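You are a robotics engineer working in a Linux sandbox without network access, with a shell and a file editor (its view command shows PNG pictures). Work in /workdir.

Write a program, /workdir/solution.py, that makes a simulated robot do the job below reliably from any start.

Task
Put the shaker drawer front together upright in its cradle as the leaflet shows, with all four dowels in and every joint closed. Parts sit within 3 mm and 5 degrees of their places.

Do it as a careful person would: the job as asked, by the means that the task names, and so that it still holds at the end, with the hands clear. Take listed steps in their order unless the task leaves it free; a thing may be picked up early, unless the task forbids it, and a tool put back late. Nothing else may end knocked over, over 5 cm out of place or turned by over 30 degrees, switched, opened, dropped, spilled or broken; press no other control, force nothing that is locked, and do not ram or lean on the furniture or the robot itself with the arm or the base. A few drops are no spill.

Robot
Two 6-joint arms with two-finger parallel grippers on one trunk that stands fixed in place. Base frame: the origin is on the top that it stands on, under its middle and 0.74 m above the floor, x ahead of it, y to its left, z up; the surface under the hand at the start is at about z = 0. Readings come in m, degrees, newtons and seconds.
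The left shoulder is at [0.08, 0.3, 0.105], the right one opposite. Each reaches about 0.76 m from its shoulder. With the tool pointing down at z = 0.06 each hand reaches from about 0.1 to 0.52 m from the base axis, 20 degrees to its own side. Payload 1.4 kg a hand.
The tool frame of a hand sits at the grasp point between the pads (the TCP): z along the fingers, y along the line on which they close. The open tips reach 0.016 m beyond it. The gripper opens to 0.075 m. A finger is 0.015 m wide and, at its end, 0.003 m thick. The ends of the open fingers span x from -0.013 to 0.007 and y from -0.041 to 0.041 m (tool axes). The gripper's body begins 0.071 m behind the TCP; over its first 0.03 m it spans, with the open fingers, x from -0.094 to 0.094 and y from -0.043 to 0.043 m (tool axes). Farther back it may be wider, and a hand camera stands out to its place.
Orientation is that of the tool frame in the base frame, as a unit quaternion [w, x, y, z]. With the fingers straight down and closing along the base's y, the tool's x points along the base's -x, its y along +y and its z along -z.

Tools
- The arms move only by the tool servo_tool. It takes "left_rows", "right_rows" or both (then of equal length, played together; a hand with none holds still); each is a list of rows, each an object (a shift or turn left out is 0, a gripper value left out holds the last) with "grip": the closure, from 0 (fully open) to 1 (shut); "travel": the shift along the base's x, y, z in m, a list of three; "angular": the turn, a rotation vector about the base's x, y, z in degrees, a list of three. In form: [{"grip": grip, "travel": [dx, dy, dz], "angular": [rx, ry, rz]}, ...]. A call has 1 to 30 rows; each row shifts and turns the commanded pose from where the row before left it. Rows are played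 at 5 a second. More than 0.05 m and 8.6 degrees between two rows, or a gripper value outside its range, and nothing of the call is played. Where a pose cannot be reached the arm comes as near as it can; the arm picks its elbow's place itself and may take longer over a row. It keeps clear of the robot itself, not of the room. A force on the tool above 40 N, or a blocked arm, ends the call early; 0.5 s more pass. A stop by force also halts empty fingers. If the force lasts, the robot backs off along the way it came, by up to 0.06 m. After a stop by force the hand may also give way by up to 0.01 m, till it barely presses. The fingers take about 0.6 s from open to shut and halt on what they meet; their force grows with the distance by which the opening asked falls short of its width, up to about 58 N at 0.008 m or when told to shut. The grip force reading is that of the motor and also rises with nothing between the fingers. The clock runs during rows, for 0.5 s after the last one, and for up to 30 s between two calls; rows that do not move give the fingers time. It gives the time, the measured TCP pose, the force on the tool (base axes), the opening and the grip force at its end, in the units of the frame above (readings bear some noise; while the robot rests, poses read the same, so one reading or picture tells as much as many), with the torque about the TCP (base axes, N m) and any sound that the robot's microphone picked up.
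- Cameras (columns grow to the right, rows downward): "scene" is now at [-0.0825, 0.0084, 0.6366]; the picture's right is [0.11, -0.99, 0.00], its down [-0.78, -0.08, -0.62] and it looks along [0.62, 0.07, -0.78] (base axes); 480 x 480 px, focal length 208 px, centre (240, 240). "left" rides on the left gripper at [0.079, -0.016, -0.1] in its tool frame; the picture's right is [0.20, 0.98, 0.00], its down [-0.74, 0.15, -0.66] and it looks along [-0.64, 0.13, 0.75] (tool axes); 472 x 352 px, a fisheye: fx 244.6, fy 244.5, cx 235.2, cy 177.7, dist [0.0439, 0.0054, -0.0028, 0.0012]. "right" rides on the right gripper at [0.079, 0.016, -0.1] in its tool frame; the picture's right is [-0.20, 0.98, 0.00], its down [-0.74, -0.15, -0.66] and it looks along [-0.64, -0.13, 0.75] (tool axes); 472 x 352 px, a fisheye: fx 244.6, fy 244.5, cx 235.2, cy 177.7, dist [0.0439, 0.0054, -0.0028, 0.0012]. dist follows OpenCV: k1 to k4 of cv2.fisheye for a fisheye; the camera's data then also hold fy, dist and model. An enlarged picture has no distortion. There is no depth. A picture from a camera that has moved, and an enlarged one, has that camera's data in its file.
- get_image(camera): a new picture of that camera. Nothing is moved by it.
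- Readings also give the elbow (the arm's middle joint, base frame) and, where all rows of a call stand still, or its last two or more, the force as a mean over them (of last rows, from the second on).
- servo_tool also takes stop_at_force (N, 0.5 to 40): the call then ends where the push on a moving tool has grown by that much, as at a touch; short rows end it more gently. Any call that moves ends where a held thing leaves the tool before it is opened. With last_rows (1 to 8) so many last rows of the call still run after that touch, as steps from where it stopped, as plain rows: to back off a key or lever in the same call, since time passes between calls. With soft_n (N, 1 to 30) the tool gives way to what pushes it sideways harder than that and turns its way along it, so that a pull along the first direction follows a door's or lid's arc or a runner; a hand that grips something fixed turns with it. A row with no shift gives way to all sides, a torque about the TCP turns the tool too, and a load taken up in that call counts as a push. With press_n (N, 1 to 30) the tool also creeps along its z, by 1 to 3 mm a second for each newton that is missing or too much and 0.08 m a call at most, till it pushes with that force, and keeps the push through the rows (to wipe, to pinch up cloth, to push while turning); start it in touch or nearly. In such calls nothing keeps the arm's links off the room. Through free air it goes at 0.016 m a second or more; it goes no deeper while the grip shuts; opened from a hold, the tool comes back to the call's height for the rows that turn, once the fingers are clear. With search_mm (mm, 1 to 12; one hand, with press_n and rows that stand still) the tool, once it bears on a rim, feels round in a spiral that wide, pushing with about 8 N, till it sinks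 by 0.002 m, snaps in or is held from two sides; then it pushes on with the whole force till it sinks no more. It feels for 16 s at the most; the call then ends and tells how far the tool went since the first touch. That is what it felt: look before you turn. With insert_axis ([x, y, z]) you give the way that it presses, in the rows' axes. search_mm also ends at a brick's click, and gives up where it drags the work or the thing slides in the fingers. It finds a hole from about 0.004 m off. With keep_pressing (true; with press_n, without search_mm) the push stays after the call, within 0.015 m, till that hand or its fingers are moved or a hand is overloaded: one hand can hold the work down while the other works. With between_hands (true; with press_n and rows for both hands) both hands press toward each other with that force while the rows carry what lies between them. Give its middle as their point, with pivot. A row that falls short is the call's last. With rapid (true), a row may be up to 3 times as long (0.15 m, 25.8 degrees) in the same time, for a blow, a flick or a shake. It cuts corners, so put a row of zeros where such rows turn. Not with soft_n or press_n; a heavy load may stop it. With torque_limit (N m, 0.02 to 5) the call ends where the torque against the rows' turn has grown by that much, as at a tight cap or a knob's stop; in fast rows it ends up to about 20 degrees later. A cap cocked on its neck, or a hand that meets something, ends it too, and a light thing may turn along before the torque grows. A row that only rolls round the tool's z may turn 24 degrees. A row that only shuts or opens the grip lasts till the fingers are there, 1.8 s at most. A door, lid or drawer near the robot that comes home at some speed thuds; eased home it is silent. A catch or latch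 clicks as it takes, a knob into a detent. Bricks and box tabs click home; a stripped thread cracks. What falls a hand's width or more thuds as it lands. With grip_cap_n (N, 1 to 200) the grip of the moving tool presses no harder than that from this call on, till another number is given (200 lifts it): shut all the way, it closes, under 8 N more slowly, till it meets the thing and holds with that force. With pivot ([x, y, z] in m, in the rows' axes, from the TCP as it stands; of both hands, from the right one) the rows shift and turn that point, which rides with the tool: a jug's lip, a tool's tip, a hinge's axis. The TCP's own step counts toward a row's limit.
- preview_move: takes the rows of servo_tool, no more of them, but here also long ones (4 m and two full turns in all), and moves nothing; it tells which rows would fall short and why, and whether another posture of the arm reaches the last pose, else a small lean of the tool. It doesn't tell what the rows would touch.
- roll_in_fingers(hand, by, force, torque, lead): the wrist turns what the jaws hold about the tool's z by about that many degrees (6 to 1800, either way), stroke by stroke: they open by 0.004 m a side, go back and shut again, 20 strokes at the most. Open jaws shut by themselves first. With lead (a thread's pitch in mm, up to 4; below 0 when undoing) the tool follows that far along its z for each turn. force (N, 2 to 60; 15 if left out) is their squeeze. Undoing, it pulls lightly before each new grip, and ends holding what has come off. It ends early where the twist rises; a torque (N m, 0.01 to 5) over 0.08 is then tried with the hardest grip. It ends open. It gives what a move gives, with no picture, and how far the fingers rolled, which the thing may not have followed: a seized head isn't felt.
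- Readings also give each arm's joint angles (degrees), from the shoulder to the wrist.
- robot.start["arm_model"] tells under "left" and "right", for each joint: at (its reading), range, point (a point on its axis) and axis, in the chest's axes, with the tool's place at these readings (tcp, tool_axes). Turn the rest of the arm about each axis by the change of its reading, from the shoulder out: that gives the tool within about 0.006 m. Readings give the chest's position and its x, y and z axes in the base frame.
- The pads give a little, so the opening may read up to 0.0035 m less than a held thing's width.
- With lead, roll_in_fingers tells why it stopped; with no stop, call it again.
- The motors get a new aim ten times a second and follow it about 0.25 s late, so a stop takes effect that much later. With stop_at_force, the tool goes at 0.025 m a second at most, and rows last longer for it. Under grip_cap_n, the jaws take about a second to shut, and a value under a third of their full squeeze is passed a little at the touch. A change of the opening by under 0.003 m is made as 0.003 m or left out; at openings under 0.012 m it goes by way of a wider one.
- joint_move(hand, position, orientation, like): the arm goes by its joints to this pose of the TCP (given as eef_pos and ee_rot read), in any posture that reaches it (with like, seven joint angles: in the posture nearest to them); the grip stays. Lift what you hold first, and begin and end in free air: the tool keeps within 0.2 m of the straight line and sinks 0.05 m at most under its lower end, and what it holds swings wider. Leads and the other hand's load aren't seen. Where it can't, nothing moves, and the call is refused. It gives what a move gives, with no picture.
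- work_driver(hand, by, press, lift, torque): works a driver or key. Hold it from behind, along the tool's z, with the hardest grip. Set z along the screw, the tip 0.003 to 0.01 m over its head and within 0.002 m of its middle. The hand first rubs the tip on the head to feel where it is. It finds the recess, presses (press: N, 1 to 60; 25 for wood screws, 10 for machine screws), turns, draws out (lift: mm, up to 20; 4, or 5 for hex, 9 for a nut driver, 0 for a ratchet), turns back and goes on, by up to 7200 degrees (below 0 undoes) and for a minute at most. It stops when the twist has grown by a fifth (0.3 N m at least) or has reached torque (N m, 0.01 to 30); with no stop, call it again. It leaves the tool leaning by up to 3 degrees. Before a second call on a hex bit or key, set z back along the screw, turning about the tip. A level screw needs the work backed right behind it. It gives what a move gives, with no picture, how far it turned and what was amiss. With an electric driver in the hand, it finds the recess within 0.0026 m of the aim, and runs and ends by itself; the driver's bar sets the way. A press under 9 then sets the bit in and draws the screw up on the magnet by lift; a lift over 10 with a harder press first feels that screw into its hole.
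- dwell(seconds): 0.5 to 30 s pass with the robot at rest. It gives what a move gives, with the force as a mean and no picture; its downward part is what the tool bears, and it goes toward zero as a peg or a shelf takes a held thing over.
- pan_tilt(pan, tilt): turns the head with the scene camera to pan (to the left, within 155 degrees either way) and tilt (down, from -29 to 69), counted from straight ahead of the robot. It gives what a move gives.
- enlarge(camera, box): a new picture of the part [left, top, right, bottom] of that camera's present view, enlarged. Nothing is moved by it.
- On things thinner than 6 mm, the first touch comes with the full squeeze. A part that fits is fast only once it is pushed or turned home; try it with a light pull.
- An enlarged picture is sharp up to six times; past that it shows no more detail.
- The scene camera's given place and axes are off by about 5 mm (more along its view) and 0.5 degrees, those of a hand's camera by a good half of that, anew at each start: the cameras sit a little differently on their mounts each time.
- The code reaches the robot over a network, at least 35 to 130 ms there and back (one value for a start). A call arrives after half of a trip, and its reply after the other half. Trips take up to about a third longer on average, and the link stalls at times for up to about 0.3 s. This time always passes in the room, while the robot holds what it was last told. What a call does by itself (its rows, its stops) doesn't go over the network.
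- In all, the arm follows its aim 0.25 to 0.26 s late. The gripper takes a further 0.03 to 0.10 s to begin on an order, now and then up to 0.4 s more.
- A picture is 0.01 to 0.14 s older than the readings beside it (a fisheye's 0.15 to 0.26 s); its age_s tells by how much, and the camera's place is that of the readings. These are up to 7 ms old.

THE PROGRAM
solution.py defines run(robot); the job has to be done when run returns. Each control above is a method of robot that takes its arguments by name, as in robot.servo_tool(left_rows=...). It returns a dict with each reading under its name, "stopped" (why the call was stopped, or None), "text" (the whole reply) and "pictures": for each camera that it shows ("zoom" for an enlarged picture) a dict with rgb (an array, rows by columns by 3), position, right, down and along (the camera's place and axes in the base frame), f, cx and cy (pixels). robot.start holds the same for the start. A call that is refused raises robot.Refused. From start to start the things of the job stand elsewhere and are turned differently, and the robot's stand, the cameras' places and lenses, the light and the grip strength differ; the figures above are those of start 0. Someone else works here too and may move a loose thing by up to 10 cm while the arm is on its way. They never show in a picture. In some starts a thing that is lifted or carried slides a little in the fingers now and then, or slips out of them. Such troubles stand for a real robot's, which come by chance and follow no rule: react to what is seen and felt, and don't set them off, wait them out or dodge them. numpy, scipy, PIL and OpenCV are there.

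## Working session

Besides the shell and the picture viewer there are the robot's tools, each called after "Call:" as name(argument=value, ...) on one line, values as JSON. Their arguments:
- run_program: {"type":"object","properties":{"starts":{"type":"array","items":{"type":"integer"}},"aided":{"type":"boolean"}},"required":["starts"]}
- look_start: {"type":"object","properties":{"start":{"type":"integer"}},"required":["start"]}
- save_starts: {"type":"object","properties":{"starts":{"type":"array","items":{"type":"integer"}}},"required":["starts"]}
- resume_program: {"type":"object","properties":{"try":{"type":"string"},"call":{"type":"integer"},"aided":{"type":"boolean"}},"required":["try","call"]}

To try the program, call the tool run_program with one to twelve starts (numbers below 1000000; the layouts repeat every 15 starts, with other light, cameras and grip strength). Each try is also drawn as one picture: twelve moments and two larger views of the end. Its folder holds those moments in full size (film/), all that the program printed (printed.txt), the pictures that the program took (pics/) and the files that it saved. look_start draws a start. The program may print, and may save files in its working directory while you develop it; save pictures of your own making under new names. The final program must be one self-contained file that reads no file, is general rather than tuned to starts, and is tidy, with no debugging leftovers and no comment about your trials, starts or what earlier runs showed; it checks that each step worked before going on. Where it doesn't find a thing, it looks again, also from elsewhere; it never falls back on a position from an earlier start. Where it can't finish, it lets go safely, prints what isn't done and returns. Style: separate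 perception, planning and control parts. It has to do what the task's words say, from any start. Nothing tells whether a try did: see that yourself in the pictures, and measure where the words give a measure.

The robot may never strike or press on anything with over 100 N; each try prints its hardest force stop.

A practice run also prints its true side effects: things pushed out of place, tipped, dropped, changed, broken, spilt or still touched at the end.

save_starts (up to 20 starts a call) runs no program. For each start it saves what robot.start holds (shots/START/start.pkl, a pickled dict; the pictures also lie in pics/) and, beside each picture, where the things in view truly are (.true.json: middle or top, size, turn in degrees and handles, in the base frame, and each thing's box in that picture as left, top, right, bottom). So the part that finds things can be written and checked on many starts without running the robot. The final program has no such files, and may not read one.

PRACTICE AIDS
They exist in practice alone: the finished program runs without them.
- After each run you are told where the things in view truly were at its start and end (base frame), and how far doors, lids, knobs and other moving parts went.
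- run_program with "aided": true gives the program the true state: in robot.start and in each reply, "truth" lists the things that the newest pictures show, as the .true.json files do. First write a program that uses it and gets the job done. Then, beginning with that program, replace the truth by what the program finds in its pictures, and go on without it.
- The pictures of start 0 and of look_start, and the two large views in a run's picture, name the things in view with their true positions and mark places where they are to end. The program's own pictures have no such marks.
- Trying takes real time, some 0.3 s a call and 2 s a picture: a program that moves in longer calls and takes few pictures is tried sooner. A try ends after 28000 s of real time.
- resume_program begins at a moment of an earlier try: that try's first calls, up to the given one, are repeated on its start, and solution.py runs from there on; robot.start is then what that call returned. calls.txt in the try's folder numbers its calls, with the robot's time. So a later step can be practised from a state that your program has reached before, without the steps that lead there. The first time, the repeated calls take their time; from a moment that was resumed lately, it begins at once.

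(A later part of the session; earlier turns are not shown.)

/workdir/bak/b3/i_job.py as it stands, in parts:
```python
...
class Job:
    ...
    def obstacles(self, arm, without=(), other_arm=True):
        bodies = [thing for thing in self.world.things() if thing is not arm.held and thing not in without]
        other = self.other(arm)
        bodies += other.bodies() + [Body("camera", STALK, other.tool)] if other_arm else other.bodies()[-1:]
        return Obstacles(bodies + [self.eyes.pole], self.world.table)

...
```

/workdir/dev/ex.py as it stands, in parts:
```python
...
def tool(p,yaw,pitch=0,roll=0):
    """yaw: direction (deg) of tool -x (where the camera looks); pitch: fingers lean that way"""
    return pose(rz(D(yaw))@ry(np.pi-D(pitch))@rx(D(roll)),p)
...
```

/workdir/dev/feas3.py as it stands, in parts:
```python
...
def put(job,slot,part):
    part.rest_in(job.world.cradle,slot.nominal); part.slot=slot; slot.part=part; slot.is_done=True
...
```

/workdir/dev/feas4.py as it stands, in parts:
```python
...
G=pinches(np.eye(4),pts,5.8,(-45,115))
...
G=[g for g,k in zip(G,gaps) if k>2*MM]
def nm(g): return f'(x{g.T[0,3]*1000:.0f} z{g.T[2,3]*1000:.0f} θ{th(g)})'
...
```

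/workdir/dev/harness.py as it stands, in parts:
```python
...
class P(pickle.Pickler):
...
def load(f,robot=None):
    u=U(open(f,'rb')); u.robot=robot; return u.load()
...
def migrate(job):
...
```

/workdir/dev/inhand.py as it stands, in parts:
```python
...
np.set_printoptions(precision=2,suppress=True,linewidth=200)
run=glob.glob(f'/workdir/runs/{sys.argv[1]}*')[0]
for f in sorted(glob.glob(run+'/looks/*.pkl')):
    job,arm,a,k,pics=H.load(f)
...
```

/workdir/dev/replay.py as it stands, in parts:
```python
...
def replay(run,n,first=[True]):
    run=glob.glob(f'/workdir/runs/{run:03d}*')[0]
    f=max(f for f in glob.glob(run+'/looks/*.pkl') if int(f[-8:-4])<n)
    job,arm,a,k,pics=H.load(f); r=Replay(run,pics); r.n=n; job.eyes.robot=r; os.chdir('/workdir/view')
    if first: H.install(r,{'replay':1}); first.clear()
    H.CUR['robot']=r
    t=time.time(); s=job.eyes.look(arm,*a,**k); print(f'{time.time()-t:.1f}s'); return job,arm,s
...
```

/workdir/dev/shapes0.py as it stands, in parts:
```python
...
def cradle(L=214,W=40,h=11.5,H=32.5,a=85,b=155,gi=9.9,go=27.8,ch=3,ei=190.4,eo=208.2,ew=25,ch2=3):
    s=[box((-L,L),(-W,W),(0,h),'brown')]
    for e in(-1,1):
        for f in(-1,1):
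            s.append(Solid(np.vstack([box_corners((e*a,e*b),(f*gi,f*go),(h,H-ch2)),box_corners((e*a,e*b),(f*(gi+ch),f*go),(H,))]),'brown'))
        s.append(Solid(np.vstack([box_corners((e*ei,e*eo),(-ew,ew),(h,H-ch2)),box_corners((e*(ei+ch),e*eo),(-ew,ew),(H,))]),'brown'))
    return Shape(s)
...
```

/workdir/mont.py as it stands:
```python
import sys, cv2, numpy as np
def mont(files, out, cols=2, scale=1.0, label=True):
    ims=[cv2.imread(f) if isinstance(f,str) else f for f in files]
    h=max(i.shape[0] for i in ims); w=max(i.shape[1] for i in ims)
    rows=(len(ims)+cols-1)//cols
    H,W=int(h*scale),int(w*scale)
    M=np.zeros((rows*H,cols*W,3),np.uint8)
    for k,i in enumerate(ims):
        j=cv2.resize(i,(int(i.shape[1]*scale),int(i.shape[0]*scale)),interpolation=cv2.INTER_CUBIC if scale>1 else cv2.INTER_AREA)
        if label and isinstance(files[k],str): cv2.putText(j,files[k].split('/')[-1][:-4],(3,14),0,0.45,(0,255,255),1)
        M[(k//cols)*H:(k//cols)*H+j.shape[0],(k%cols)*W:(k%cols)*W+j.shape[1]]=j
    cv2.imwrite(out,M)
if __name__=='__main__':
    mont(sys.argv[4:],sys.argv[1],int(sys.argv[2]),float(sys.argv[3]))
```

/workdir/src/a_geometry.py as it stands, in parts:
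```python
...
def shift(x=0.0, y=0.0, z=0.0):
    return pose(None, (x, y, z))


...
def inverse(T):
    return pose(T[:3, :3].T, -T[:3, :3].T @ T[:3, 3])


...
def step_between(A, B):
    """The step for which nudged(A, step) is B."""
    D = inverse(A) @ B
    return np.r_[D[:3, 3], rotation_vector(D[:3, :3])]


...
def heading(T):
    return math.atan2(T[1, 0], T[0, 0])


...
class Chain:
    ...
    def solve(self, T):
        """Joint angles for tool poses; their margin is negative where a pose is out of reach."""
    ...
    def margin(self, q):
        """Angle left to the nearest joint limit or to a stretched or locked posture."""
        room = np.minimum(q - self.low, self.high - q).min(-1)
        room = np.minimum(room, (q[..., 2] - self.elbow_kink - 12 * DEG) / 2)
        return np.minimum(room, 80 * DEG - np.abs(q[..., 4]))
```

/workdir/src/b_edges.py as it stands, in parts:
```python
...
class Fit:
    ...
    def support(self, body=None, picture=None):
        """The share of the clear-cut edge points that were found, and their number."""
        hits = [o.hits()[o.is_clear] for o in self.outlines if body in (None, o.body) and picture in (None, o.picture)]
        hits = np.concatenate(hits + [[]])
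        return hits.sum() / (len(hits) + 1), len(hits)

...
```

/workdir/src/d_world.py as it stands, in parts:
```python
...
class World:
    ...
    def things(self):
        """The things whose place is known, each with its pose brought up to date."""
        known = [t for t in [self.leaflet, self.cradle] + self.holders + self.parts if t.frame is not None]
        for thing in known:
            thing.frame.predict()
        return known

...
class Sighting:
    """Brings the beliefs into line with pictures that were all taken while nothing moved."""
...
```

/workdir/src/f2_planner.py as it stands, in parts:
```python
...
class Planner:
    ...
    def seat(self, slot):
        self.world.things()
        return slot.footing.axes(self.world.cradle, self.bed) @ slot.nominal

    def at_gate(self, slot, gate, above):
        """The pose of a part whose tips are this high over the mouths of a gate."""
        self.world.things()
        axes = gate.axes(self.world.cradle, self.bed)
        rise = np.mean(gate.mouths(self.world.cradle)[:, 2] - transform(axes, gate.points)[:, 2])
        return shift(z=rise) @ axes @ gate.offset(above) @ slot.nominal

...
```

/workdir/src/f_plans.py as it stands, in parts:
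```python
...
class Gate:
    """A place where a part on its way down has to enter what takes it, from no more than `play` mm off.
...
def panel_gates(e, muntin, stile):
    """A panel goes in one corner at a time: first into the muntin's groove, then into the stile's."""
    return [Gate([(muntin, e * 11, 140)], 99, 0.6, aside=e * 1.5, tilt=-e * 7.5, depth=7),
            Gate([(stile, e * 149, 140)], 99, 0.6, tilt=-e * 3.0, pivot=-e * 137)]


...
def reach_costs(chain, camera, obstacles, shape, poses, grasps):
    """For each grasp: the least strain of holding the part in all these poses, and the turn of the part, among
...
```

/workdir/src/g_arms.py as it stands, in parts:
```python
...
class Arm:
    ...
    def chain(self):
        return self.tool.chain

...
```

View /workdir/view/a.jpg

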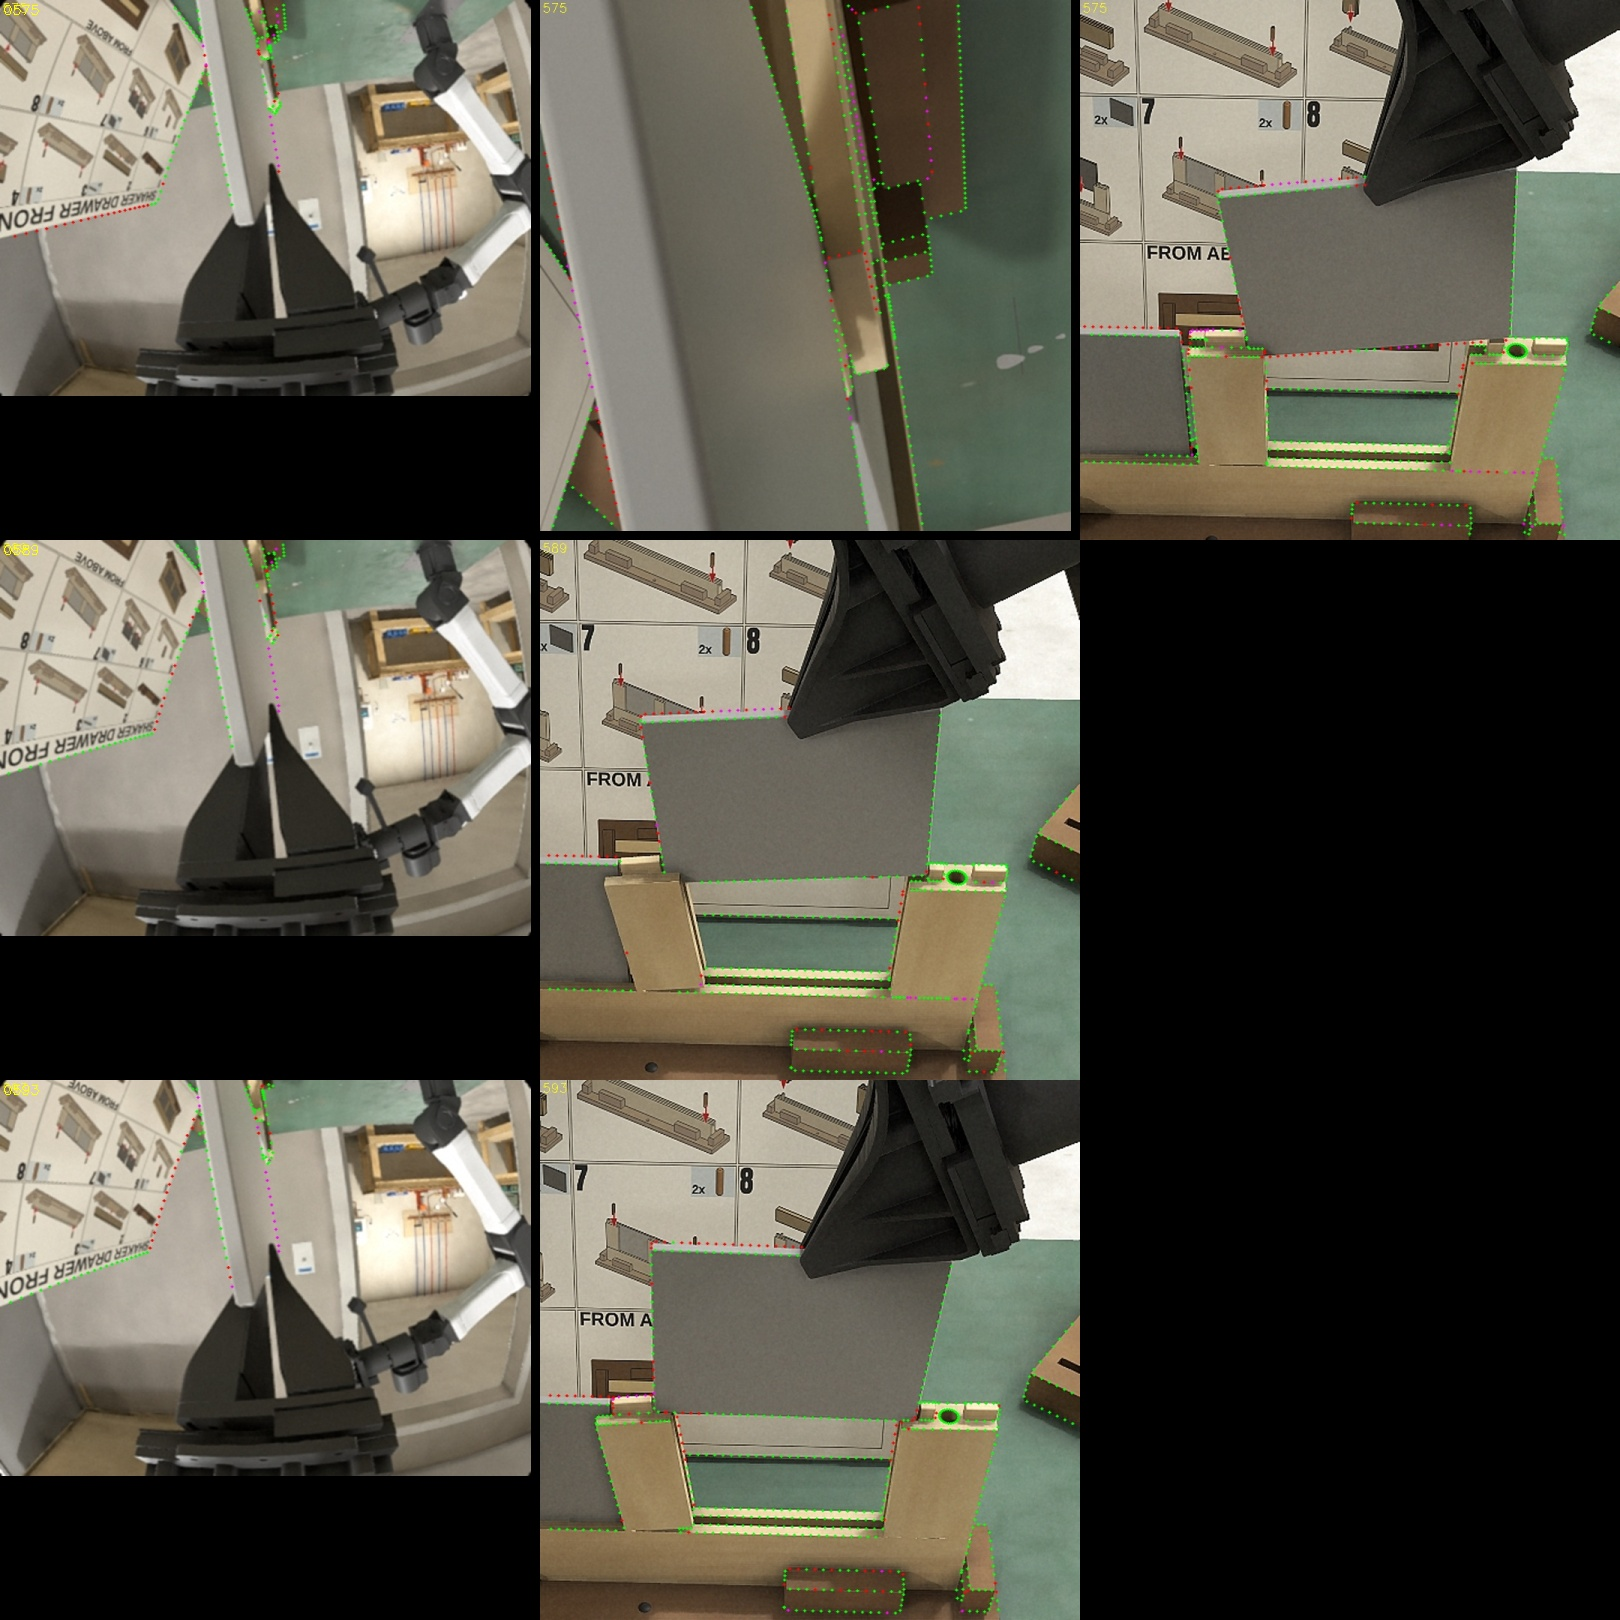

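```bash
cd /workdir/dev && cat > munt.py <<'E'
import harness as H, sys, glob
from i_job import *
run=glob.glob(f'/workdir/runs/{sys.argv[1]}')[0]; lo,hi=int(sys.argv[2]),int(sys.argv[3])
for f in sorted(glob.glob(run+'/looks/*.pkl')):
    n=int(f[-8:-4])
    if lo<=n<=hi:
        job,arm,a,k,_=H.load(f); w=job.world; w.things(); s=f'{n}'
        for i in map(int,sys.argv[4:]):
            sl=job.slots[i]; p=sl.part or (arm.held if arm.held and arm.held.shape is sl.shape else None)
            if p: s+=f'  {sl.name[-5:]} '+str(step_between(w.cradle.T@sl.nominal,p.T)/np.repeat([MM,DEG],3))
        print(s)
E
python munt.py 021_start19 314 545 5 6; cd ..; awk '/== first panel/,/^left/' runs/021_start19/printed.txt | sed 's/  */ /g' | cut -c1-100 | grep -E "^(hop|look|down|lower|push|rock)" | head -70
```

```text
315  untin [-0.4 -0.5 -0.3 -0.1  0.2 -0.1]
321  untin [-0.5 -0.7 -0.8 -0.1 -0.2 -0.2]
327  untin [-0.4 -1.9 -1.4  5.   0.4  0.1]
329  untin [-0.4 -1.9 -1.4  5.   0.4  0.1]
340  untin [-0.4 -1.8 -1.4  5.1  0.4  0.1]  panel [411.7 139.8 -16.2  -0.2   0.2 -34.5]
342  untin [-0.4 -1.8 -1.5  5.1  0.4  0.1]  panel [  8.3  -8.2 150.9  -0.6   6.9  -0.3]
345  untin [-0.3 -1.8 -1.5  4.9  0.5  0.3]  panel [  4.7  -4.4 119.7  -0.6   6.9   0.1]
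354  untin [-0.4 -1.8 -1.5  4.8  0.5  0.3]  panel [  6.3  -5.5 107.7  -0.1   7.6  -0.2]
358  untin [-0.3 -1.8 -1.5  4.7  0.6  0.4]  panel [  0.9  -1.6 110.5   2.1  10.3   0.5]
369  untin [-3.6 -2.4  6.   1.7 -1.  -2. ]  panel [  0.5   0.  100.9   1.    5.7   0.6]
372  untin [-0.5 -2.1  1.3  3.1  0.3 -1.9]  panel [  1.7  -2.3 102.8   1.    2.7   1. ]
375  untin [-0.4 -1.9  1.   2.9  0.3 -1.9]  panel [  2.   -2.3 102.6   1.    2.6   0.9]
380  untin [-0.3 -1.6  0.6  2.8  0.3 -1.9]  panel [ 0.6 -0.7 96.5  0.8 -2.4  0.4]
392  untin [ 2.2 -1.2  0.7  2.7  0.5 -1.3]  panel [  9.3  -1.6 111.3  -0.    7.2  -0.1]
399  untin [ 8.2 -0.8 -2.6  0.6  5.  -3.1]  panel [ 18.2  -0.9 109.1   0.1   7.4  -0.1]
406  untin [11.6  0.1 -5.6  3.4 -0.2 -0.2]  panel [ 17.8  -2.5 106.4   0.1   7.4  -0.2]
410  untin [11.5  0.2 -6.1  3.4 -0.2 -0.1]  panel [17.2 -1.5 93.6  0.2  7.4 -0.2]
423  untin [11.5  0.5 -6.4  3.3 -0.2  0. ]  panel [ 4.2  0.3 97.1  0.4  4.3  0. ]
429  untin [11.6  1.  -6.1  3.2 -0.1 -0.1]  panel [ 4.4  0.5 96.8  0.1  4.4 -0.2]
437  untin [11.7  1.1 -6.   2.8 -0.1  0.1]  panel [ 4.5  0.3 95.   0.1  4.1 -0.2]
442  untin [11.7  1.3 -6.2  2.6 -0.2  0.3]  panel [ 2.8 -0.4 93.6 -0.3  1.  -0.5]
454  untin [11.7  1.4 -6.3  2.4 -0.2  0.4]  panel [ 16.5   0.4 108.3   0.8   8.1  -0.1]
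461  untin [10.9  1.4 -0.4 -1.6 -1.   0.3]  panel [ 17.8   3.3 102.6  -0.6   6.6  -0.3]
469  untin [11.6  2.1 -1.4 -0.1 -0.2 -0.3]  panel [ 18.1   1.8 111.    0.3   7.8  -0.3]
472  untin [11.5  1.9 -1.3  0.1 -0.1 -0.5]  panel [18.8  1.5 99.8  0.1  7.9 -0.3]
480  untin [11.6  1.9 -1.3  0.1 -0.1 -0.4]  panel [ 4.3  0.4 96.5  0.3  4.1 -0.1]
488  untin [11.6  1.8 -1.2  0.2 -0.1 -0.5]  panel [ 3.9  0.4 98.   0.2  4.1  0.1]
496  untin [11.6  1.7 -1.   0.2 -0.  -0.6]  panel [ 4.3  0.8 95.4  0.2  4.3 -0.1]
501  untin [11.6  1.6 -0.9  0.3 -0.  -0.6]  panel [-0.3  0.7 90.2  0.  -0.1  0. ]
505  untin [11.6  1.5 -0.8  0.3 -0.1 -0.6]  panel [ 2.4  0.8 58.6 -0.9 -1.2 -0.4]
508  untin [11.5  1.2 -1.2 -0.5 -0.6 -1.1]  panel [ 2.4  0.4 27.8 -0.8 -1.1 -0.4]
512  untin [12.1  1.5 -1.1  0.1  0.4 -0.6]  panel [ 0.  -0.1  0.9 -0.1  0.2 -0. ]
519  untin [12.1  1.5 -1.1  0.1  0.4 -0.6]  panel [ 0.5  0.7 -0.8 -0.2  0.2  0.3]
524  untin [13.8  1.2 -1.1 -0.2  0.2  0.4]  panel [ 0.5  0.7 -0.9 -0.4  0.1 -0.1]
526  untin [13.8  1.1 -1.1 -0.3  0.1  0.4]  panel [ 0.5  0.7 -0.9 -0.4  0.1 -0.1]
536  untin [13.8  1.1 -1.1 -0.3  0.1  0.4]  panel [ 0.5  0.7 -0.9 -0.4  0.1 -0.1]
538  untin [13.8  1.1 -1.1 -0.3  0.1  0.4]  panel [ 0.5  0.7 -0.9 -0.4  0.1 -0.1]
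542  untin [13.4  1.  -1.  -0.2  0.2  0.5]  panel [ 0.5  0.7 -0.8 -0.4  0.1  0.2]
look [-2.6 1. 13.5] h [125.9 112. ] lean [-0.5 6.9 0.4] F [2.6 1.4 0.6]
hop 0 0
look [-0. 0.3 1.3] h [115.2 99.9] lean [-0.1 7.6 -0.2] F [-0.4 -0.2 -1.7]
down [-3.9 3.5 1.4] h [118.1 100.1] lean [1. 8.9 0.1] F [1.1 2.1 3.1]
down [-8.3 6.7 1.4] h [120.8 100.1] lean [ 2.1 10.3 0.5] F [1.7 1.7 4. ]
look [-4.5 4.2 -5.2] h [121.5 100.9] lean [ 2.1 10.2 0.5] F [1.7 1.7 4. ]
hop 1 0
look [-0.4 -3.3 7.2] h [105.5 100. ] lean [1. 2.7 1.1] F [ 0.2 3.5 10.6]
look [-0. -3.4 6.8] h [105.2 100. ] lean [1. 2.6 1. ] F [ 0.2 3.5 10.6]
look [ 0.3 -3.4 6.5] h [105. 100.1] lean [0.9 2.5 1. ] F [ 0.2 3.5 10.6]
down [ 3.1 -1.3 -5.3] h [94.1 98.9] lean [ 0.8 -2.4 0.4] F [-0.8 3.1 9. ]
look [ 3. -0.5 -5.6] h [93.7 99. ] lean [ 0.9 -2.6 0.7] F [-0.8 3.1 9. ]
hop 0 1
look [-3.7 -0.2 6.9] h [113.7 104.9] lean [ 0.2 4.3 -0. ] F [-1. 0.2 -0.8]
look [0.3 1.7 7.3] h [116.4 101.7] lean [0.1 7.3 0.3] F [ 1.9 2. -0.9]
look [0.6 0.5 4.7] h [113.7 98.7] lean [0.2 7.4 0. ] F [-2.1 -1.4 -1.2]
down [ 0.3 0.7 -5.3] h [103.6 88.7] lean [ 0.1 7.4 -0.1] F [1.5 1.2 0.2]
down [-0.1 0.9 -7.9] h [101.1 86.1] lean [ 0.2 7.4 -0. ] F [1.6 1.9 0.2]
look [ 0. 0.9 -7.7] h [101. 86.] lean [0.2 7.4 0. ] F [1.6 1.9 0.2]
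hop 1 1
look [0.6 0.4 4. ] h [101.6 92.3] lean [0.6 4.6 0.1] F [-0.1 -0.9 -1.1]
look [0.2 0.3 3.9] h [101.6 92.7] lean [ 0.2 4.4 -0. ] F [-1. -0.8 -1.9]
look [0.4 0.1 1.2] h [99. 90.7] lean [ 0.1 4.1 -0. ] F [-0.2 -0.9 -0.9]
down [ 0.5 -0.4 -2.6] h [95.7 91.6] lean [-0.3 2. -0.2] F [-0.1 -0.4 -1.2]
down [ 1.4 -1. -3.9] h [94.6 92.6] lean [-0.3 1. -0.3] F [-1.2 -2. -1.6]
look [ 2.1 -0.4 -3.8] h [94.6 92.7] lean [-0.2 0.9 -0.3] F [-1.2 -2. -1.6]
hop 0 2
look [-1.8 -2.2 0.8] h [116.2 100.4] lean [0.7 7.8 0.2] F [2.2 2.5 3.2]
look [ 0.4 0.1 -3.7] h [108.5 95. ] lean [-0.4 6.7 0. ] F [ 0.9 0.4 -1.5]
look [ 0.6 -0.3 4.4] h [119. 103.3] lean [ 0.2 7.8 -0.2] F [1.5 2.3 0.4]
down [ 1. -0.6 -7. ] h [107.8 91.9] lean [ 0.1 7.9 -0.2] F [1.3 1.5 0.7]
look [ 1.5 -0.6 -6.5] h [107.1 92.3] lean [ 0.1 7.3 -0.3] F [1.3 1.5 0.7]
hop 1 2
look [1.1 1.7 3.5] h [101.1 92.2] lean [ 0.3 4.4 -0.3] F [ 0.8 -0.1 0.2]
look [-0.3 -0.6 4.6] h [102.3 93.5] lean [0.3 4.3 0.2] F [-1.9 -2.6 -1.3]
look [ 0.1 -0.6 1.9] h [99.5 91.1] lean [ 0.2 4.1 -0. ] F [ 0.7 0.5 -0.2]
down [ 0.2 -0.8 -1.2] h [96.9 93.4] lean [ 0.1 1.7 -0. ] F [-2.4 -2.6 -1.4]
down [-0.5 -0.4 -8.3] h [90.2 90.3] lean [ 0. -0.1 0. ] F [1.7 0.6 0.7]
look [ 0.5 0.3 -8.7] h [89.9 90.1] lean [ 0.1 -0.1 -0.1] F [1.7 0.6 0.7]
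lower [ 2.9 -0.3 49.4] h [57.4 59.8] lean [-0.9 -1.2 -0.4] F [1.5 2.7 0.6]
look [ 2.3 -0.6 48.5] h [56.5 58.8] lean [-0.9 -1.1 -0.3] F [1.5 2.7 0.6]
lower [ 3. -0.7 18.6] h [26.6 28.9] lean [-0.8 -1.1 -0.4] F [2.9 2.1 0.7]
look [ 3. -1.3 19.1] h [26.7 28.4] lean [-0.6 -0.8 0.3] F [2.9 2.1 0.7]
push 3.0 [-0. -1.1 -7.4] h [1.2 0.7] lean [-0.1 0.2 0.4] F [-1.6 -1.6 1. ]
look [-0.5 0.1 -8.6] h [ 0.1 -0.8] lean [-0.5 0.4 -0.4] F [-1.6 -1.6 1. ]
```

```bash
cd /workdir && python mont.py view/a.jpg 1 0.7 runs/021_start19/fits/0{318,324}.jpg
```

```text
(no output)
```

View /workdir/view/a.jpg

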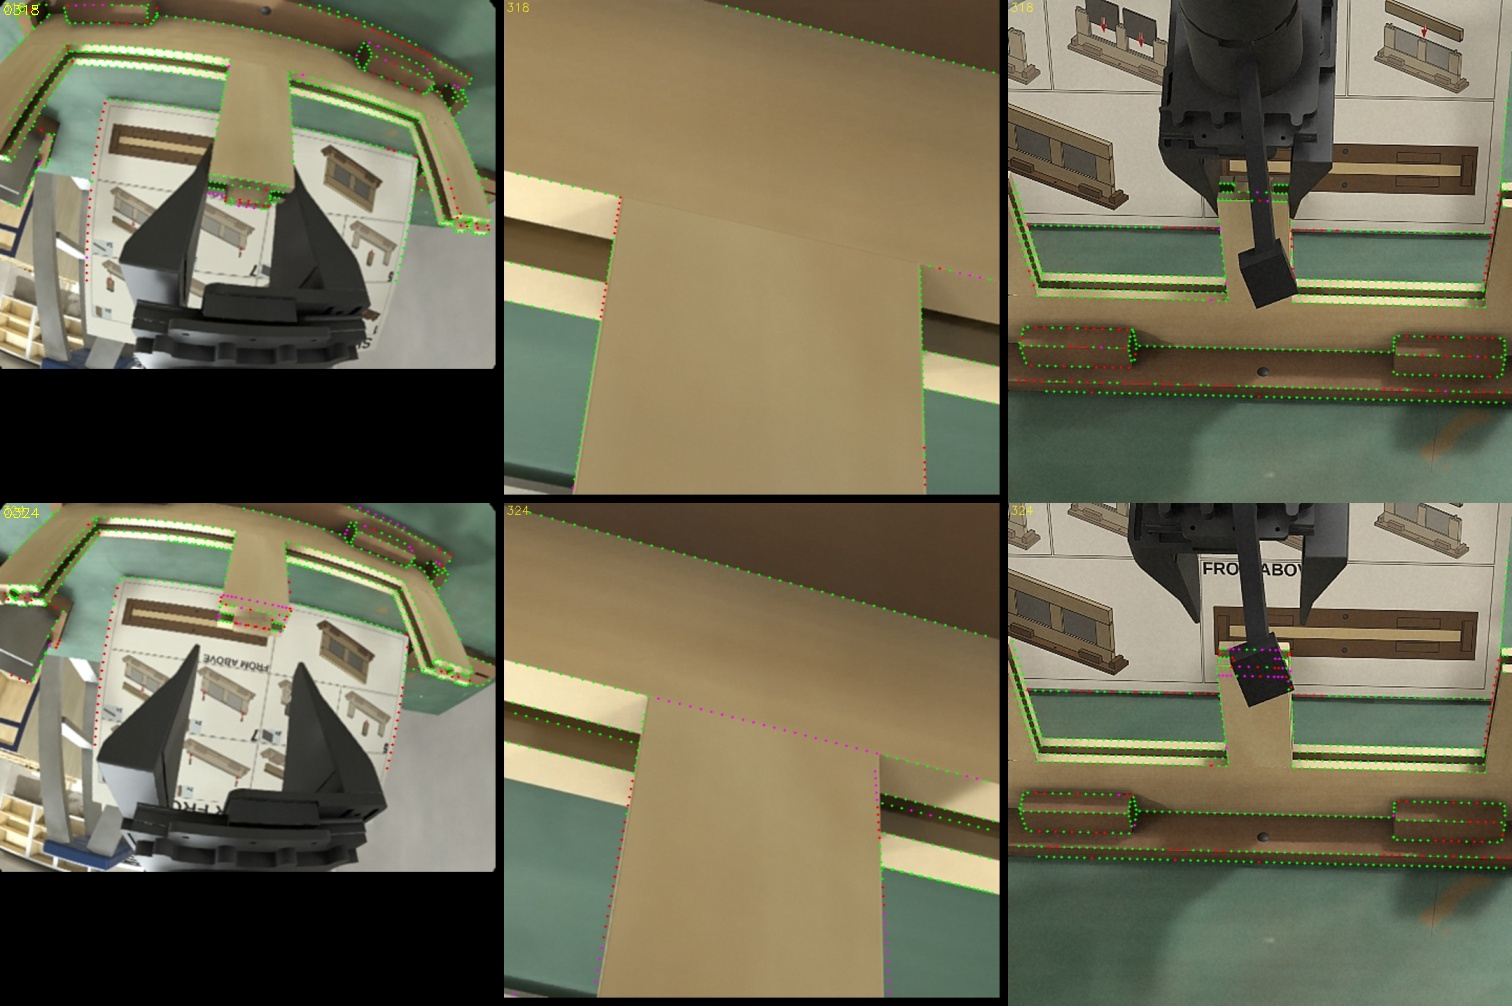

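```bash
cd /workdir/dev && cat replay.py viz.py && cat > rp.py <<'E'
# verbose replay of one look: python rp.py 021_start19 321 slotindex
import harness as H, sys, glob, json, os, cv2
from i_job import *
import d_world as W
run=glob.glob(f'/workdir/runs/{sys.argv[1]}')[0]; n=int(sys.argv[2])
print(sorted(os.listdir(run+'/pics'))[:6])
E
python rp.py 021_start19 321
```

```text
"""python replay.py RUN CALL: repeats a look offline; overlay in view/fits"""
import harness as H, sys, glob, json, cv2, os, time
from i_job import *
class Replay:
    def __init__(s,run,k):
        fs=[f for f in sorted(glob.glob(run+'/pics/*.png'),key=lambda f:int(os.path.basename(f).split('_')[0])) if not os.path.basename(f).startswith('000')]
        s.fs=fs[k:]; s.n=0; s.pics=0
    def nxt(s):
        f=s.fs.pop(0); d=json.load(open(f[:-3]+'json')); d['rgb']=cv2.imread(f)[...,::-1].copy(); return d
    def get_image(s,camera): return {'pictures':{camera:s.nxt()}}
    def enlarge(s,camera,box): return {'pictures':{'zoom':s.nxt()}}
def replay(run,n,first=[True]):
    run=glob.glob(f'/workdir/runs/{run:03d}*')[0]
    f=max(f for f in glob.glob(run+'/looks/*.pkl') if int(f[-8:-4])<n)
    job,arm,a,k,pics=H.load(f); r=Replay(run,pics); r.n=n; job.eyes.robot=r; os.chdir('/workdir/view')
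    if first: H.install(r,{'replay':1}); first.clear()
    H.CUR['robot']=r
    t=time.time(); s=job.eyes.look(arm,*a,**k); print(f'{time.time()-t:.1f}s'); return job,arm,s
if __name__=='__main__':
    for n in sys.argv[2:]: replay(int(sys.argv[1]),int(n))
import cv2, numpy as np
def draw(pic,outs,scale=2,tag=''):
    im=cv2.resize(pic.rgb[:,:,::-1],None,fx=scale,fy=scale,interpolation=cv2.INTER_CUBIC)
    for o in outs:
        if o.picture is not pic or not len(o.points): continue
        px,_=o.in_picture()
        if hasattr(o,'weight'): m=np.abs(o.misses()); w=o.weight
        else: m=np.zeros(len(px)); w=m
        for p,a,b in zip(px,m,w):
            c=(255,0,255) if b==0 else ((0,255,0) if a<0.7 else (0,0,255))
            cv2.circle(im,tuple((( p*scale-.5)*16).astype(int)),22,c,-1,cv2.LINE_AA,4)
    cv2.putText(im,tag,(3,16),0,0.55,(0,255,255),1)
    return im
['000_left.json', '000_left.png', '000_right.json', '000_right.png', '000_scene.json', '000_scene.png']
```

```bash
cd /workdir/dev && sed -i "s#glob.glob(f'/workdir/runs/{run:03d}\*')#glob.glob(f'/workdir/runs/{run}*')#; s#replay(int(sys.argv\[1\]),int(n))#replay(sys.argv[1],int(n))#" replay.py && cat > rp.py <<'E'
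import harness as H, sys, replay as R, d_world as W
from i_job import *
of=W.Sighting.fit; otp=W.Sighting.try_poses
name=sys.argv[3]
def show(s,tag):
    for t in s.things:
        if t.name==name and (t.slot or isinstance(t.support,Arm)):
            print(tag,step_between(t.slot.nominal,t.frame.base and inverse(t.frame.base.T)@t.T)/np.repeat([MM,DEG],3) if t.slot else step_between(t.frame.relative,inverse(t.frame.base.T)@t.T)/np.repeat([MM,DEG],3),[tuple(np.round(s.last.support(t,p),2)) for p in s.pictures])
def fit(s,b,r): of(s,b,r); show(s,f'fit{r}')
def tp(s,t,*a,**k): r=otp(s,t,*a,**k); print('try',t.name,r); return r
W.Sighting.fit=fit; W.Sighting.try_poses=tp
R.replay(sys.argv[1],int(sys.argv[2]))
E
python rp.py 021_start19 324 muntin 2>&1 | sed 's/np.float64//g'
```

```text
fit(14, 9, 6, 4, 3) [-0.2 -1.7 -1.1  4.4  0.4 -1.7] [((0.71), (48.0))]
fit(6, 4) [-0.4 -1.9 -1.7  4.5  0.3  0. ] [((0.7), (39.0)), ((0.28), (31.0)), ((0.59), (40.0))]
fit(4, 3, 2) [-0.4 -1.9 -1.4  5.   0.4  0.1] [((0.54), (38.0)), ((0.21), (32.0)), ((0.68), (39.0))]
  [324] fit tool 0.8mm 0.27° | lea:0.88/111 cra:0.90/153 rai:0.99/175 sti:0.93/43 mun:0.50/109 sti:0.68/37
1.9s
```

```bash
cd /workdir && for s in 17 20 24 28 30; do echo "=== $s"; awk '/^==/{p=($0~/dowel/); if(p) printf "\n%s %s %s: ",$2,$3,$5} p&&/^(push|look|eased|left)/{ if($1=="push"){f=$2; e=1} if(e&&$1=="look"){match($0,/h \[[^]]*\]/); h=substr($0,RSTART+3,RLENGTH-4); split(h,a," "); match($0,/F \[[^]]*\]/); F=substr($0,RSTART+3,RLENGTH-4); split(F,b," "); printf "%s N(%s)→%s  ",f,b[3],a[1]} if($1=="left"){printf "%s",$0; e=0}}' runs/021_start$s/printed.txt | sed 's/  */ /g'; echo; done; ls shots | head -3; python - <<'E'
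import json,glob
f=sorted(glob.glob('/workdir/shots/0/pics/*scene*true.json'))[0]; d=json.load(open(f)); print(type(d), d.keys() if isinstance(d,dict) else len(d)); print(json.dumps(d)[:900])
E
```

```text
=== 17

first lower left: 13.0 N(14.)→-1.5 left [-0. 0.5 -2.3 -0.1 -0. 0.1]
second lower right: 13.0 N(13.7)→1.4 19.0 N(18.5)→-1.4 left [-0.4 -0.2 -1. 0.3 -0.3 0.4]
first upper left: 13.0 N(14.5)→3.8 19.0 N(17.7)→3.2 26.0 N(25.)→2.6 33.0 N(32.9)→2.5 left [-0.3 1.3 2.5 3.3 -0.6 -0.9]
second upper right: 13.0 N(12.5)→3. 19.0 N(18.)→1.2 26.0 N(22.8)→-0.3 left [ 1.2 -0.5 -0.9 2.2 0.7 1.5]
=== 20

first lower left: 13.0 N(15.5)→5.1 19.0 N(17.1)→-1.9 left [-1. -0.4 -1.7 -0.2 0.1 -0.4]
second lower right: 13.0 N(14.4)→5.5 19.0 N(17.5)→-0.6 left [-0.1 0. -0.7 0.8 -0.3 -0.1]
first upper left: 13.0 N(14.9)→2.3 19.0 N(17.4)→2.2 26.0 N(24.7)→2.1 33.0 N(31.9)→2.1 left [-0.8 0.6 3.7 0.7 -0.6 0.4]
second upper right: 13.0 N(15.6)→5. 19.0 N(20.4)→4.6 26.0 N(24.9)→4.4 33.0 N(32.6)→4.1 left [ 0.3 -0.7 4. 0.7 2.4 -1.5]
=== 24

first lower left: 13.0 N(12.7)→-0.9 left [-0.4 -0.4 -1.4 -1. -0.5 0.1]
second lower right: 13.0 N(13.9)→-0. left [-0.1 -0.5 0. -0.4 -0.7 0.2]
first upper left: 13.0 N(12.4)→-0.1 left [ 0.3 0.3 -0.8 0.6 -0.2 -0.3]
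second upper right: 13.0 N(16.)→6.5 19.0 N(20.3)→6. 26.0 N(26.8)→5.7 33.0 N(34.)→5.6 left [ 0.9 -0.3 5.5 0.5 2.6 2.4]
=== 28

first lower left: 13.0 N(12.2)→-1.6 left [-0.7 -0.6 -2.3 -2.3 0.1 0.2]
second lower right: 13.0 N(13.2)→2.3 19.0 N(19.2)→0.7 26.0 N(23.6)→0.6 33.0 N(30.6)→0.5 left [-0.4 -0.1 0.2 0. 0.2 -0.1]
first upper left: 13.0 N(15.9)→6.2 19.0 N(19.7)→6. 26.0 N(26.3)→5.8 33.0 N(33.8)→5.6 left [ 0.1 3.3 -2.9 5.4 0.1 -1.9]
second upper right: 13.0 N(14.7)→3.3 19.0 N(19.6)→3.1 26.0 N(24.3)→2.8 33.0 N(31.9)→2.5 left [1.4 0.6 1.8 2.6 0.8 1.9]
=== 30

first lower right: 13.0 N(12.9)→-1.9 left [ 0.3 0.1 -4.3 -0.1 -0.1 0. ]
second lower right: 13.0 N(13.4)→-1.9 left [ 0.4 -1.1 -1.5 -1.1 -0.3 0.3]
first upper left: 13.0 N(12.5)→-2.3 left [-0.5 -0.3 -2.2 -0.1 0. 0. ]
second upper right: 13.0 N(11.8)→1.7 19.0 N(15.9)→-0.4 left [ 0.5 -0.3 -1. 0.2 -0.1 -0. ]
0
1
10
<class 'dict'> dict_keys(['time_s', 'things'])
{"time_s": 0.0, "things": [{"name": "grooved rail", "centre": [0.222, 0.306, 0.025], "size": [0.38, 0.019, 0.05], "yaw": -99.0, "tilt": 0, "foot_top_z": [0.0, 0.05], "box": [136, 268, 217, 299]}, {"name": "grooved rail", "centre": [0.249, -0.206, 0.025], "size": [0.38, 0.019, 0.05], "yaw": -94.0, "tilt": 180, "foot_top_z": [0.0, 0.05], "box": [259, 271, 382, 301]}, {"name": "middle muntin", "centre": [0.548, 0.423, 0.064], "size": [0.04, 0.019, 0.106], "yaw": -66.0, "tilt": 0, "foot_top_z": [0.011, 0.117], "box": [148, 191, 156, 201]}, {"name": "end stile", "centre": [0.513, 0.501, 0.064], "size": [0.05, 0.019, 0.106], "yaw": -66.0, "tilt": 0, "foot_top_z": [0.011, 0.117], "box": [130, 195, 146, 217]}, {"name": "inset panel", "centre": [0.461, -0.28, 0.06], "size": [0.137, 0.006, 0.106], "yaw": -105.0, "tilt": 0, "foot_top_z": [0.007, 0.114], "box": [313, 215, 362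, 242]}, {"name": "woode
```

```bash
cd /workdir/dev && cat feas3.py feas4.py; ls jobs; cat surveys.py
```

```text
import os; os.environ['OMP_NUM_THREADS']='1'; os.environ['OPENBLAS_NUM_THREADS']='1'
import harness as H, sys, time
from i_job import *
def th(g): return round(np.degrees(np.arctan2(g.T[0,2] if abs(g.T[0,2])>abs(g.T[1,2]) else g.T[1,2],-g.T[2,2])))
def put(job,slot,part):
    part.rest_in(job.world.cradle,slot.nominal); part.slot=slot; slot.part=part; slot.is_done=True
if __name__=='__main__':
  for S in sys.argv[1:]:
    job=H.load(f'jobs/{S}.pkl'); print('L',S,'cradle yaw',round(heading(job.world.cradle.T)/DEG)); t=time.time()
    for slot in job.slots:
        G=GRASPS[slot.shape]; gc=np.array([g.cost for g in G]); s=''; opts=[]
        parts=[p for p in job.world.parts if p.shape is slot.shape and p.slot is None]
        for arm in job.arms:
            pl=job.place_costs(arm,slot,G)[0]+gc
            s+=f' || {arm.hand[0]} place {pl.min():.1f}'
            for p in parts:
                pk=job.pick_costs(arm,p,G)[0]; b=np.argmin(pk+pl); opts.append(((pk+pl)[b],(pk+gc).min(),p))
                if np.isfinite(pk).any() and slot.shape is not DOWEL: s+=f' | pick {(pk+gc).min():.1f} both {(pk+pl)[b]:.1f}'+(f' θ{th(G[b])} x{G[b].T[0,3]*1000:.0f}' if np.isfinite((pk+pl)[b]) else '')
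        best=min(opts,key=lambda o:o[:2])
        if best[0]>4 or slot.shape is PANEL: print('  ',slot.name,f'{best[0]:.1f}',s)
        put(job,slot,best[2])
import os; os.environ['OMP_NUM_THREADS']='1'; os.environ['OPENBLAS_NUM_THREADS']='1'
import harness as H, sys, time
from i_job import *
from feas3 import put, th
pts=[(x,z) for x in range(-56,57,14) for z in (42,30,18,6,-6,-18)]
G=pinches(np.eye(4),pts,5.8,(-45,115))
c,r=tool_spheres(0.0,np.array([0.079,0,-0.1])); b=r>0.01
gaps=Obstacles([Body("p",PANEL,Frame(np.eye(4)))]).gaps(placed(np.array([g.T for g in G]),c[b]),r[b])
G=[g for g,k in zip(G,gaps) if k>2*MM]
def nm(g): return f'(x{g.T[0,3]*1000:.0f} z{g.T[2,3]*1000:.0f} θ{th(g)})'
if __name__=='__main__':
  print(len(G))
  for S in sys.argv[1:]:
    job=H.load(f'jobs/{S}.pkl'); w=job.world; w.things()
    if S==sys.argv[1]:
        ch=job.arms[1].tool.nominal; print(np.degrees(ch.low),np.degrees(ch.high),ch.lengths*1000,ch.tool*1000,ch.base*1000,ch.shoulder_offset,np.degrees(ch.elbow_kink))
    for slot in job.slots[:6]: put(job,slot,next(p for p in w.parts if p.shape is slot.shape and p.slot is None))
    P=[p for p in w.parts if p.shape is PANEL]; P.sort(key=lambda p:p.T[0,3]); ph=w.holders[1]
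    print('L',S,'holder',ph.T[:2,3]*1000,round(heading(ph.T)/DEG),'cradle',w.cradle.T[:2,3]*1000,round(heading(w.cradle.T)/DEG))
    R=job.arms[1]; cam=R.camera.relative[:3,3]
    pk=[]
    for i,p in enumerate(P):
        k=reach_costs(R.chain,cam,job.obstacles(R,P[:i+1],False),PANEL,p.T,G,(0,0.022))[0]; pk.append(k)
        print(f'   pick{i} {k.min():.1f} {nm(G[k.argmin()])} n={np.isfinite(k).sum()}',end='')
    print()
    for slot in job.slots[6:8]:
        s='   '+slot.name[:3]
        for arm in job.arms:
            for low in (0,0.03):
                pl=reach_costs(arm.chain,arm.camera.relative[:3,3],job.obstacles(arm,(),False),PANEL,job.seat_of(slot),G,(low,slot.clear+0.004))[0]
                if np.isfinite(pl).any():
                    s+=f' | {arm.hand[0]}{low*1000:.0f} {pl.min():.1f}{nm(G[pl.argmin()])}'
                    if arm is R: s+=' both '+' '.join(f'{(k+pl).min():.1f}'+(nm(G[(k+pl).argmin()]) if np.isfinite(k+pl).any() else '') for k in pk)
        print(s,flush=True)
0.pkl
1.pkl
10.pkl
11.pkl
12.pkl
13.pkl
14.pkl
2.pkl
3.pkl
4.pkl
5.pkl
6.pkl
7.pkl
8.pkl
9.pkl
"""offline surveys of all layouts -> dev/jobs/S.pkl"""
import os; os.environ['OMP_NUM_THREADS']='1'; os.environ['OPENBLAS_NUM_THREADS']='1'
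import harness as H, pickle, glob, sys, time
from i_job import *
from data import true_bodies
class Fake:
    def __init__(s,S):
        s.start=pickle.load(open(f'/workdir/shots/{S}/start.pkl','rb')); s.L=[l[3] for l in pickle.load(open(glob.glob(f'/workdir/runs/00[89]_start{S}/log.pkl')[0],'rb'))]; s.n=0; s.pics=0
    def get_image(s,**k): return s.L.pop(0) if len(s.L)>1 else s.L[0]
    enlarge=get_image
def make(S):
    f=Fake(S); r=H.Robot(f); job=Job(r); f.L.pop(0); last=f.L.pop(0)
    for a in job.arms: a._absorb(last); a.aim=a.read
    t=time.time(); job.eyes.survey(); s=f'{S} {time.time()-t:.0f}s '; tb=true_bodies(S)
    for th in job.world.things():
        c=[b for b in tb if b.shape is th.shape]
        if c and th.shape is not LEAFLET:
            b=min(c,key=lambda b:np.linalg.norm(b.T[:3,3]-th.T[:3,3])); e=(th.T[:3,3]-b.T[:3,3])*1000
            if th.support is None: s+=f'{th.name[:3]} {e[0]:.0f},{e[1]:.0f},{(heading(th.T)-heading(b.T)+np.pi/2)%np.pi/DEG-90:.0f}° | '
            if th.shape is RAIL and b.T[2,2]*th.T[2,2]<0 or th.shape is STILE and b.T[:3,0]@th.T[:3,0]<0: s+=f' WRONG {th.name} '
        if th.is_doubted: s+=f' ?{th.name} '
    print(s,flush=True); os.makedirs('jobs',exist_ok=True); H.dump(job,f'jobs/{S}.pkl')
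if __name__=='__main__':
    for S in sys.argv[1:]: make(int(S))
```

```bash
cd /workdir/dev && cat > feas6.py <<'E'
import os; os.environ['OMP_NUM_THREADS']='1'; os.environ['OPENBLAS_NUM_THREADS']='1'
import harness as H, sys, time
from i_job import *
from feas3 import put, th
from feas4 import G,nm
for S in sys.argv[1:]:
    job=H.migrate(H.load(f'jobs/{S}.pkl')); w=job.world; w.things(); P=job.planner
    if S==sys.argv[1]:
        ch=job.arms[1].tool.nominal; print(np.degrees(ch.low),np.degrees(ch.high),ch.lengths*1000,ch.tool*1000,ch.base*1000)
    print('L',S,'cradle',w.cradle.T[:2,3]*1000,round(heading(w.cradle.T)/DEG))
    for slot in job.slots[:6]: put(job,slot,next(p for p in w.parts if p.shape is slot.shape and p.slot is None))
    for k in (6,7):
      slot=job.slots[k]; e=2*k-13; mu,st=job.slots[5],job.slots[k-3]
      variants={'muntin first':panel_gates(e,mu,st),'stile first':[Gate([(st,e*149,140)],99,0.6,aside=-e*1.5,tilt=e*7.5),Gate([(mu,e*11,140)],99,0.6,tilt=e*3.0)],'level':[Gate([(mu,e*11,140)],99,0.6)]*2}
      for name,gates in variants.items():
        way=[P.at_gate(slot,gates[0],0.008),P.at_gate(slot,gates[1],0)]
        for arm in job.arms:
            cam=arm.camera.relative[:3,3]; ob=P.obstacles(arm,(),False); s=''
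            for low in (0,0.03,0.045,0.06,0.075,0.09):
                c,fl=reach_costs(arm.chain,cam,ob,PANEL,[shift(z=low)@P.seat(slot)]+way,G)
                if np.isfinite(c).any():
                    b=c.argmin(); q=arm.chain.solve(np.array([shift(z=low)@P.seat(slot)]+way)@fl[b]@G[b].T)
                    s+=f' | {low*1000:.0f}: {c[b]:.1f}{nm(G[b])} m{np.degrees(arm.chain.margin(q).min()):.0f}'
            if s: print('  ',slot.name[:3],name,arm.hand[0],s,flush=True)
      put(job,slot,next(p for p in w.parts if p.shape is slot.shape and p.slot is None))
E
python feas6.py 3 7
```

```text
[-148.  -88.    2.  -88.  -88. -118.] [148. 118. 175.  88.  88. 118.] [264.  252.2  74. ] [ 44.    0.  166.3] [  59.9 -300.   105. ]
L 3 cradle [ 280.7 -245. ] -90
   fir muntin first l  | 0: 0.2(x-14 z42 θ60) m12 | 30: 0.0(x-28 z18 θ55) m14 | 45: 0.0(x-28 z18 θ55) m14 | 60: 0.0(x-14 z30 θ60) m15 | 75: 0.0(x14 z42 θ65) m14 | 90: 0.0(x14 z42 θ65) m14
   fir muntin first r  | 30: 2.5(x28 z18 θ35) m5 | 45: 1.6(x28 z18 θ45) m8 | 60: 1.2(x28 z18 θ45) m8 | 75: 1.2(x28 z18 θ45) m8 | 90: 1.2(x28 z18 θ45) m8
   fir stile first l  | 0: 0.0(x-14 z42 θ45) m15 | 30: 0.0(x-14 z18 θ45) m19 | 45: 0.0(x14 z42 θ50) m15 | 60: 0.0(x28 z30 θ50) m15 | 75: 0.0(x28 z30 θ50) m15 | 90: 0.0(x28 z30 θ55) m18
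   fir stile first r  | 0: 5.4(x0 z30 θ55) m2 | 30: 3.2(x28 z42 θ50) m5 | 45: 1.6(x28 z42 θ55) m7 | 60: 0.7(x28 z42 θ60) m10 | 75: 0.3(x28 z42 θ65) m13 | 90: 0.3(x28 z42 θ65) m13
   fir level l  | 0: 0.0(x-28 z42 θ50) m16 | 30: 0.0(x-14 z30 θ50) m16 | 45: 0.0(x0 z42 θ55) m17 | 60: 0.0(x14 z42 θ55) m15 | 75: 0.0(x28 z30 θ55) m15 | 90: 0.0(x28 z30 θ55) m15
   fir level r  | 0: 3.9(x0 z18 θ45) m4 | 30: 1.9(x28 z18 θ35) m6 | 45: 1.0(x28 z18 θ45) m10 | 60: 0.4(x28 z30 θ55) m11 | 75: 0.4(x28 z42 θ65) m12 | 90: 0.4(x28 z42 θ65) m12
   sec muntin first l  | 60: 0.5(x-56 z42 θ60) m10 | 75: 0.0(x-56 z42 θ65) m15 | 90: 0.0(x-42 z42 θ70) m15
   sec stile first l  | 90: 3.1(x-56 z42 θ75) m4
   sec level l  | 60: 2.8(x-56 z42 θ65) m8 | 75: 0.8(x-56 z42 θ70) m15 | 90: 0.0(x-56 z42 θ70) m15
L 7 cradle [ 390.8 -235.7] -90
   fir muntin first l  | 0: 4.4(x-42 z42 θ65) m4 | 30: 0.1(x-28 z30 θ70) m14 | 45: 0.1(x-28 z18 θ70) m16 | 60: 0.1(x-28 z6 θ70) m19 | 75: 0.1(x-28 z6 θ70) m19 | 90: 0.1(x-14 z42 θ75) m16
   fir muntin first r  | 45: 3.9(x28 z18 θ45) m3 | 60: 3.2(x28 z30 θ55) m4 | 75: 3.2(x28 z30 θ55) m4 | 90: 3.2(x28 z30 θ55) m4
   fir stile first l  | 0: 0.1(x-28 z42 θ55) m13 | 30: 0.1(x-28 z18 θ55) m18 | 45: 0.1(x-14 z42 θ60) m17 | 60: 0.1(x0 z42 θ60) m15 | 75: 0.1(x28 z42 θ65) m15 | 90: 0.1(x14 z42 θ65) m15
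   fir stile first r  | 60: 3.4(x28 z42 θ65) m6 | 75: 1.9(x28 z42 θ65) m6 | 90: 1.9(x28 z42 θ65) m6
   fir level l  | 0: 0.5(x-28 z42 θ60) m12 | 30: 0.1(x-28 z18 θ60) m17 | 45: 0.1(x-28 z6 θ60) m19 | 60: 0.1(x-14 z42 θ65) m16 | 75: 0.1(x0 z42 θ65) m14 | 90: 0.1(x0 z42 θ65) m14
   fir level r  | 45: 3.2(x28 z18 θ45) m4 | 60: 1.9(x28 z30 θ55) m6 | 75: 1.1(x28 z42 θ65) m9 | 90: 1.1(x28 z42 θ65) m9
   sec muntin first l  | 75: 3.8(x-56 z42 θ70) m3 | 90: 1.2(x-56 z42 θ75) m9
   sec level l  | 90: 1.8(x-56 z42 θ80) m12
```

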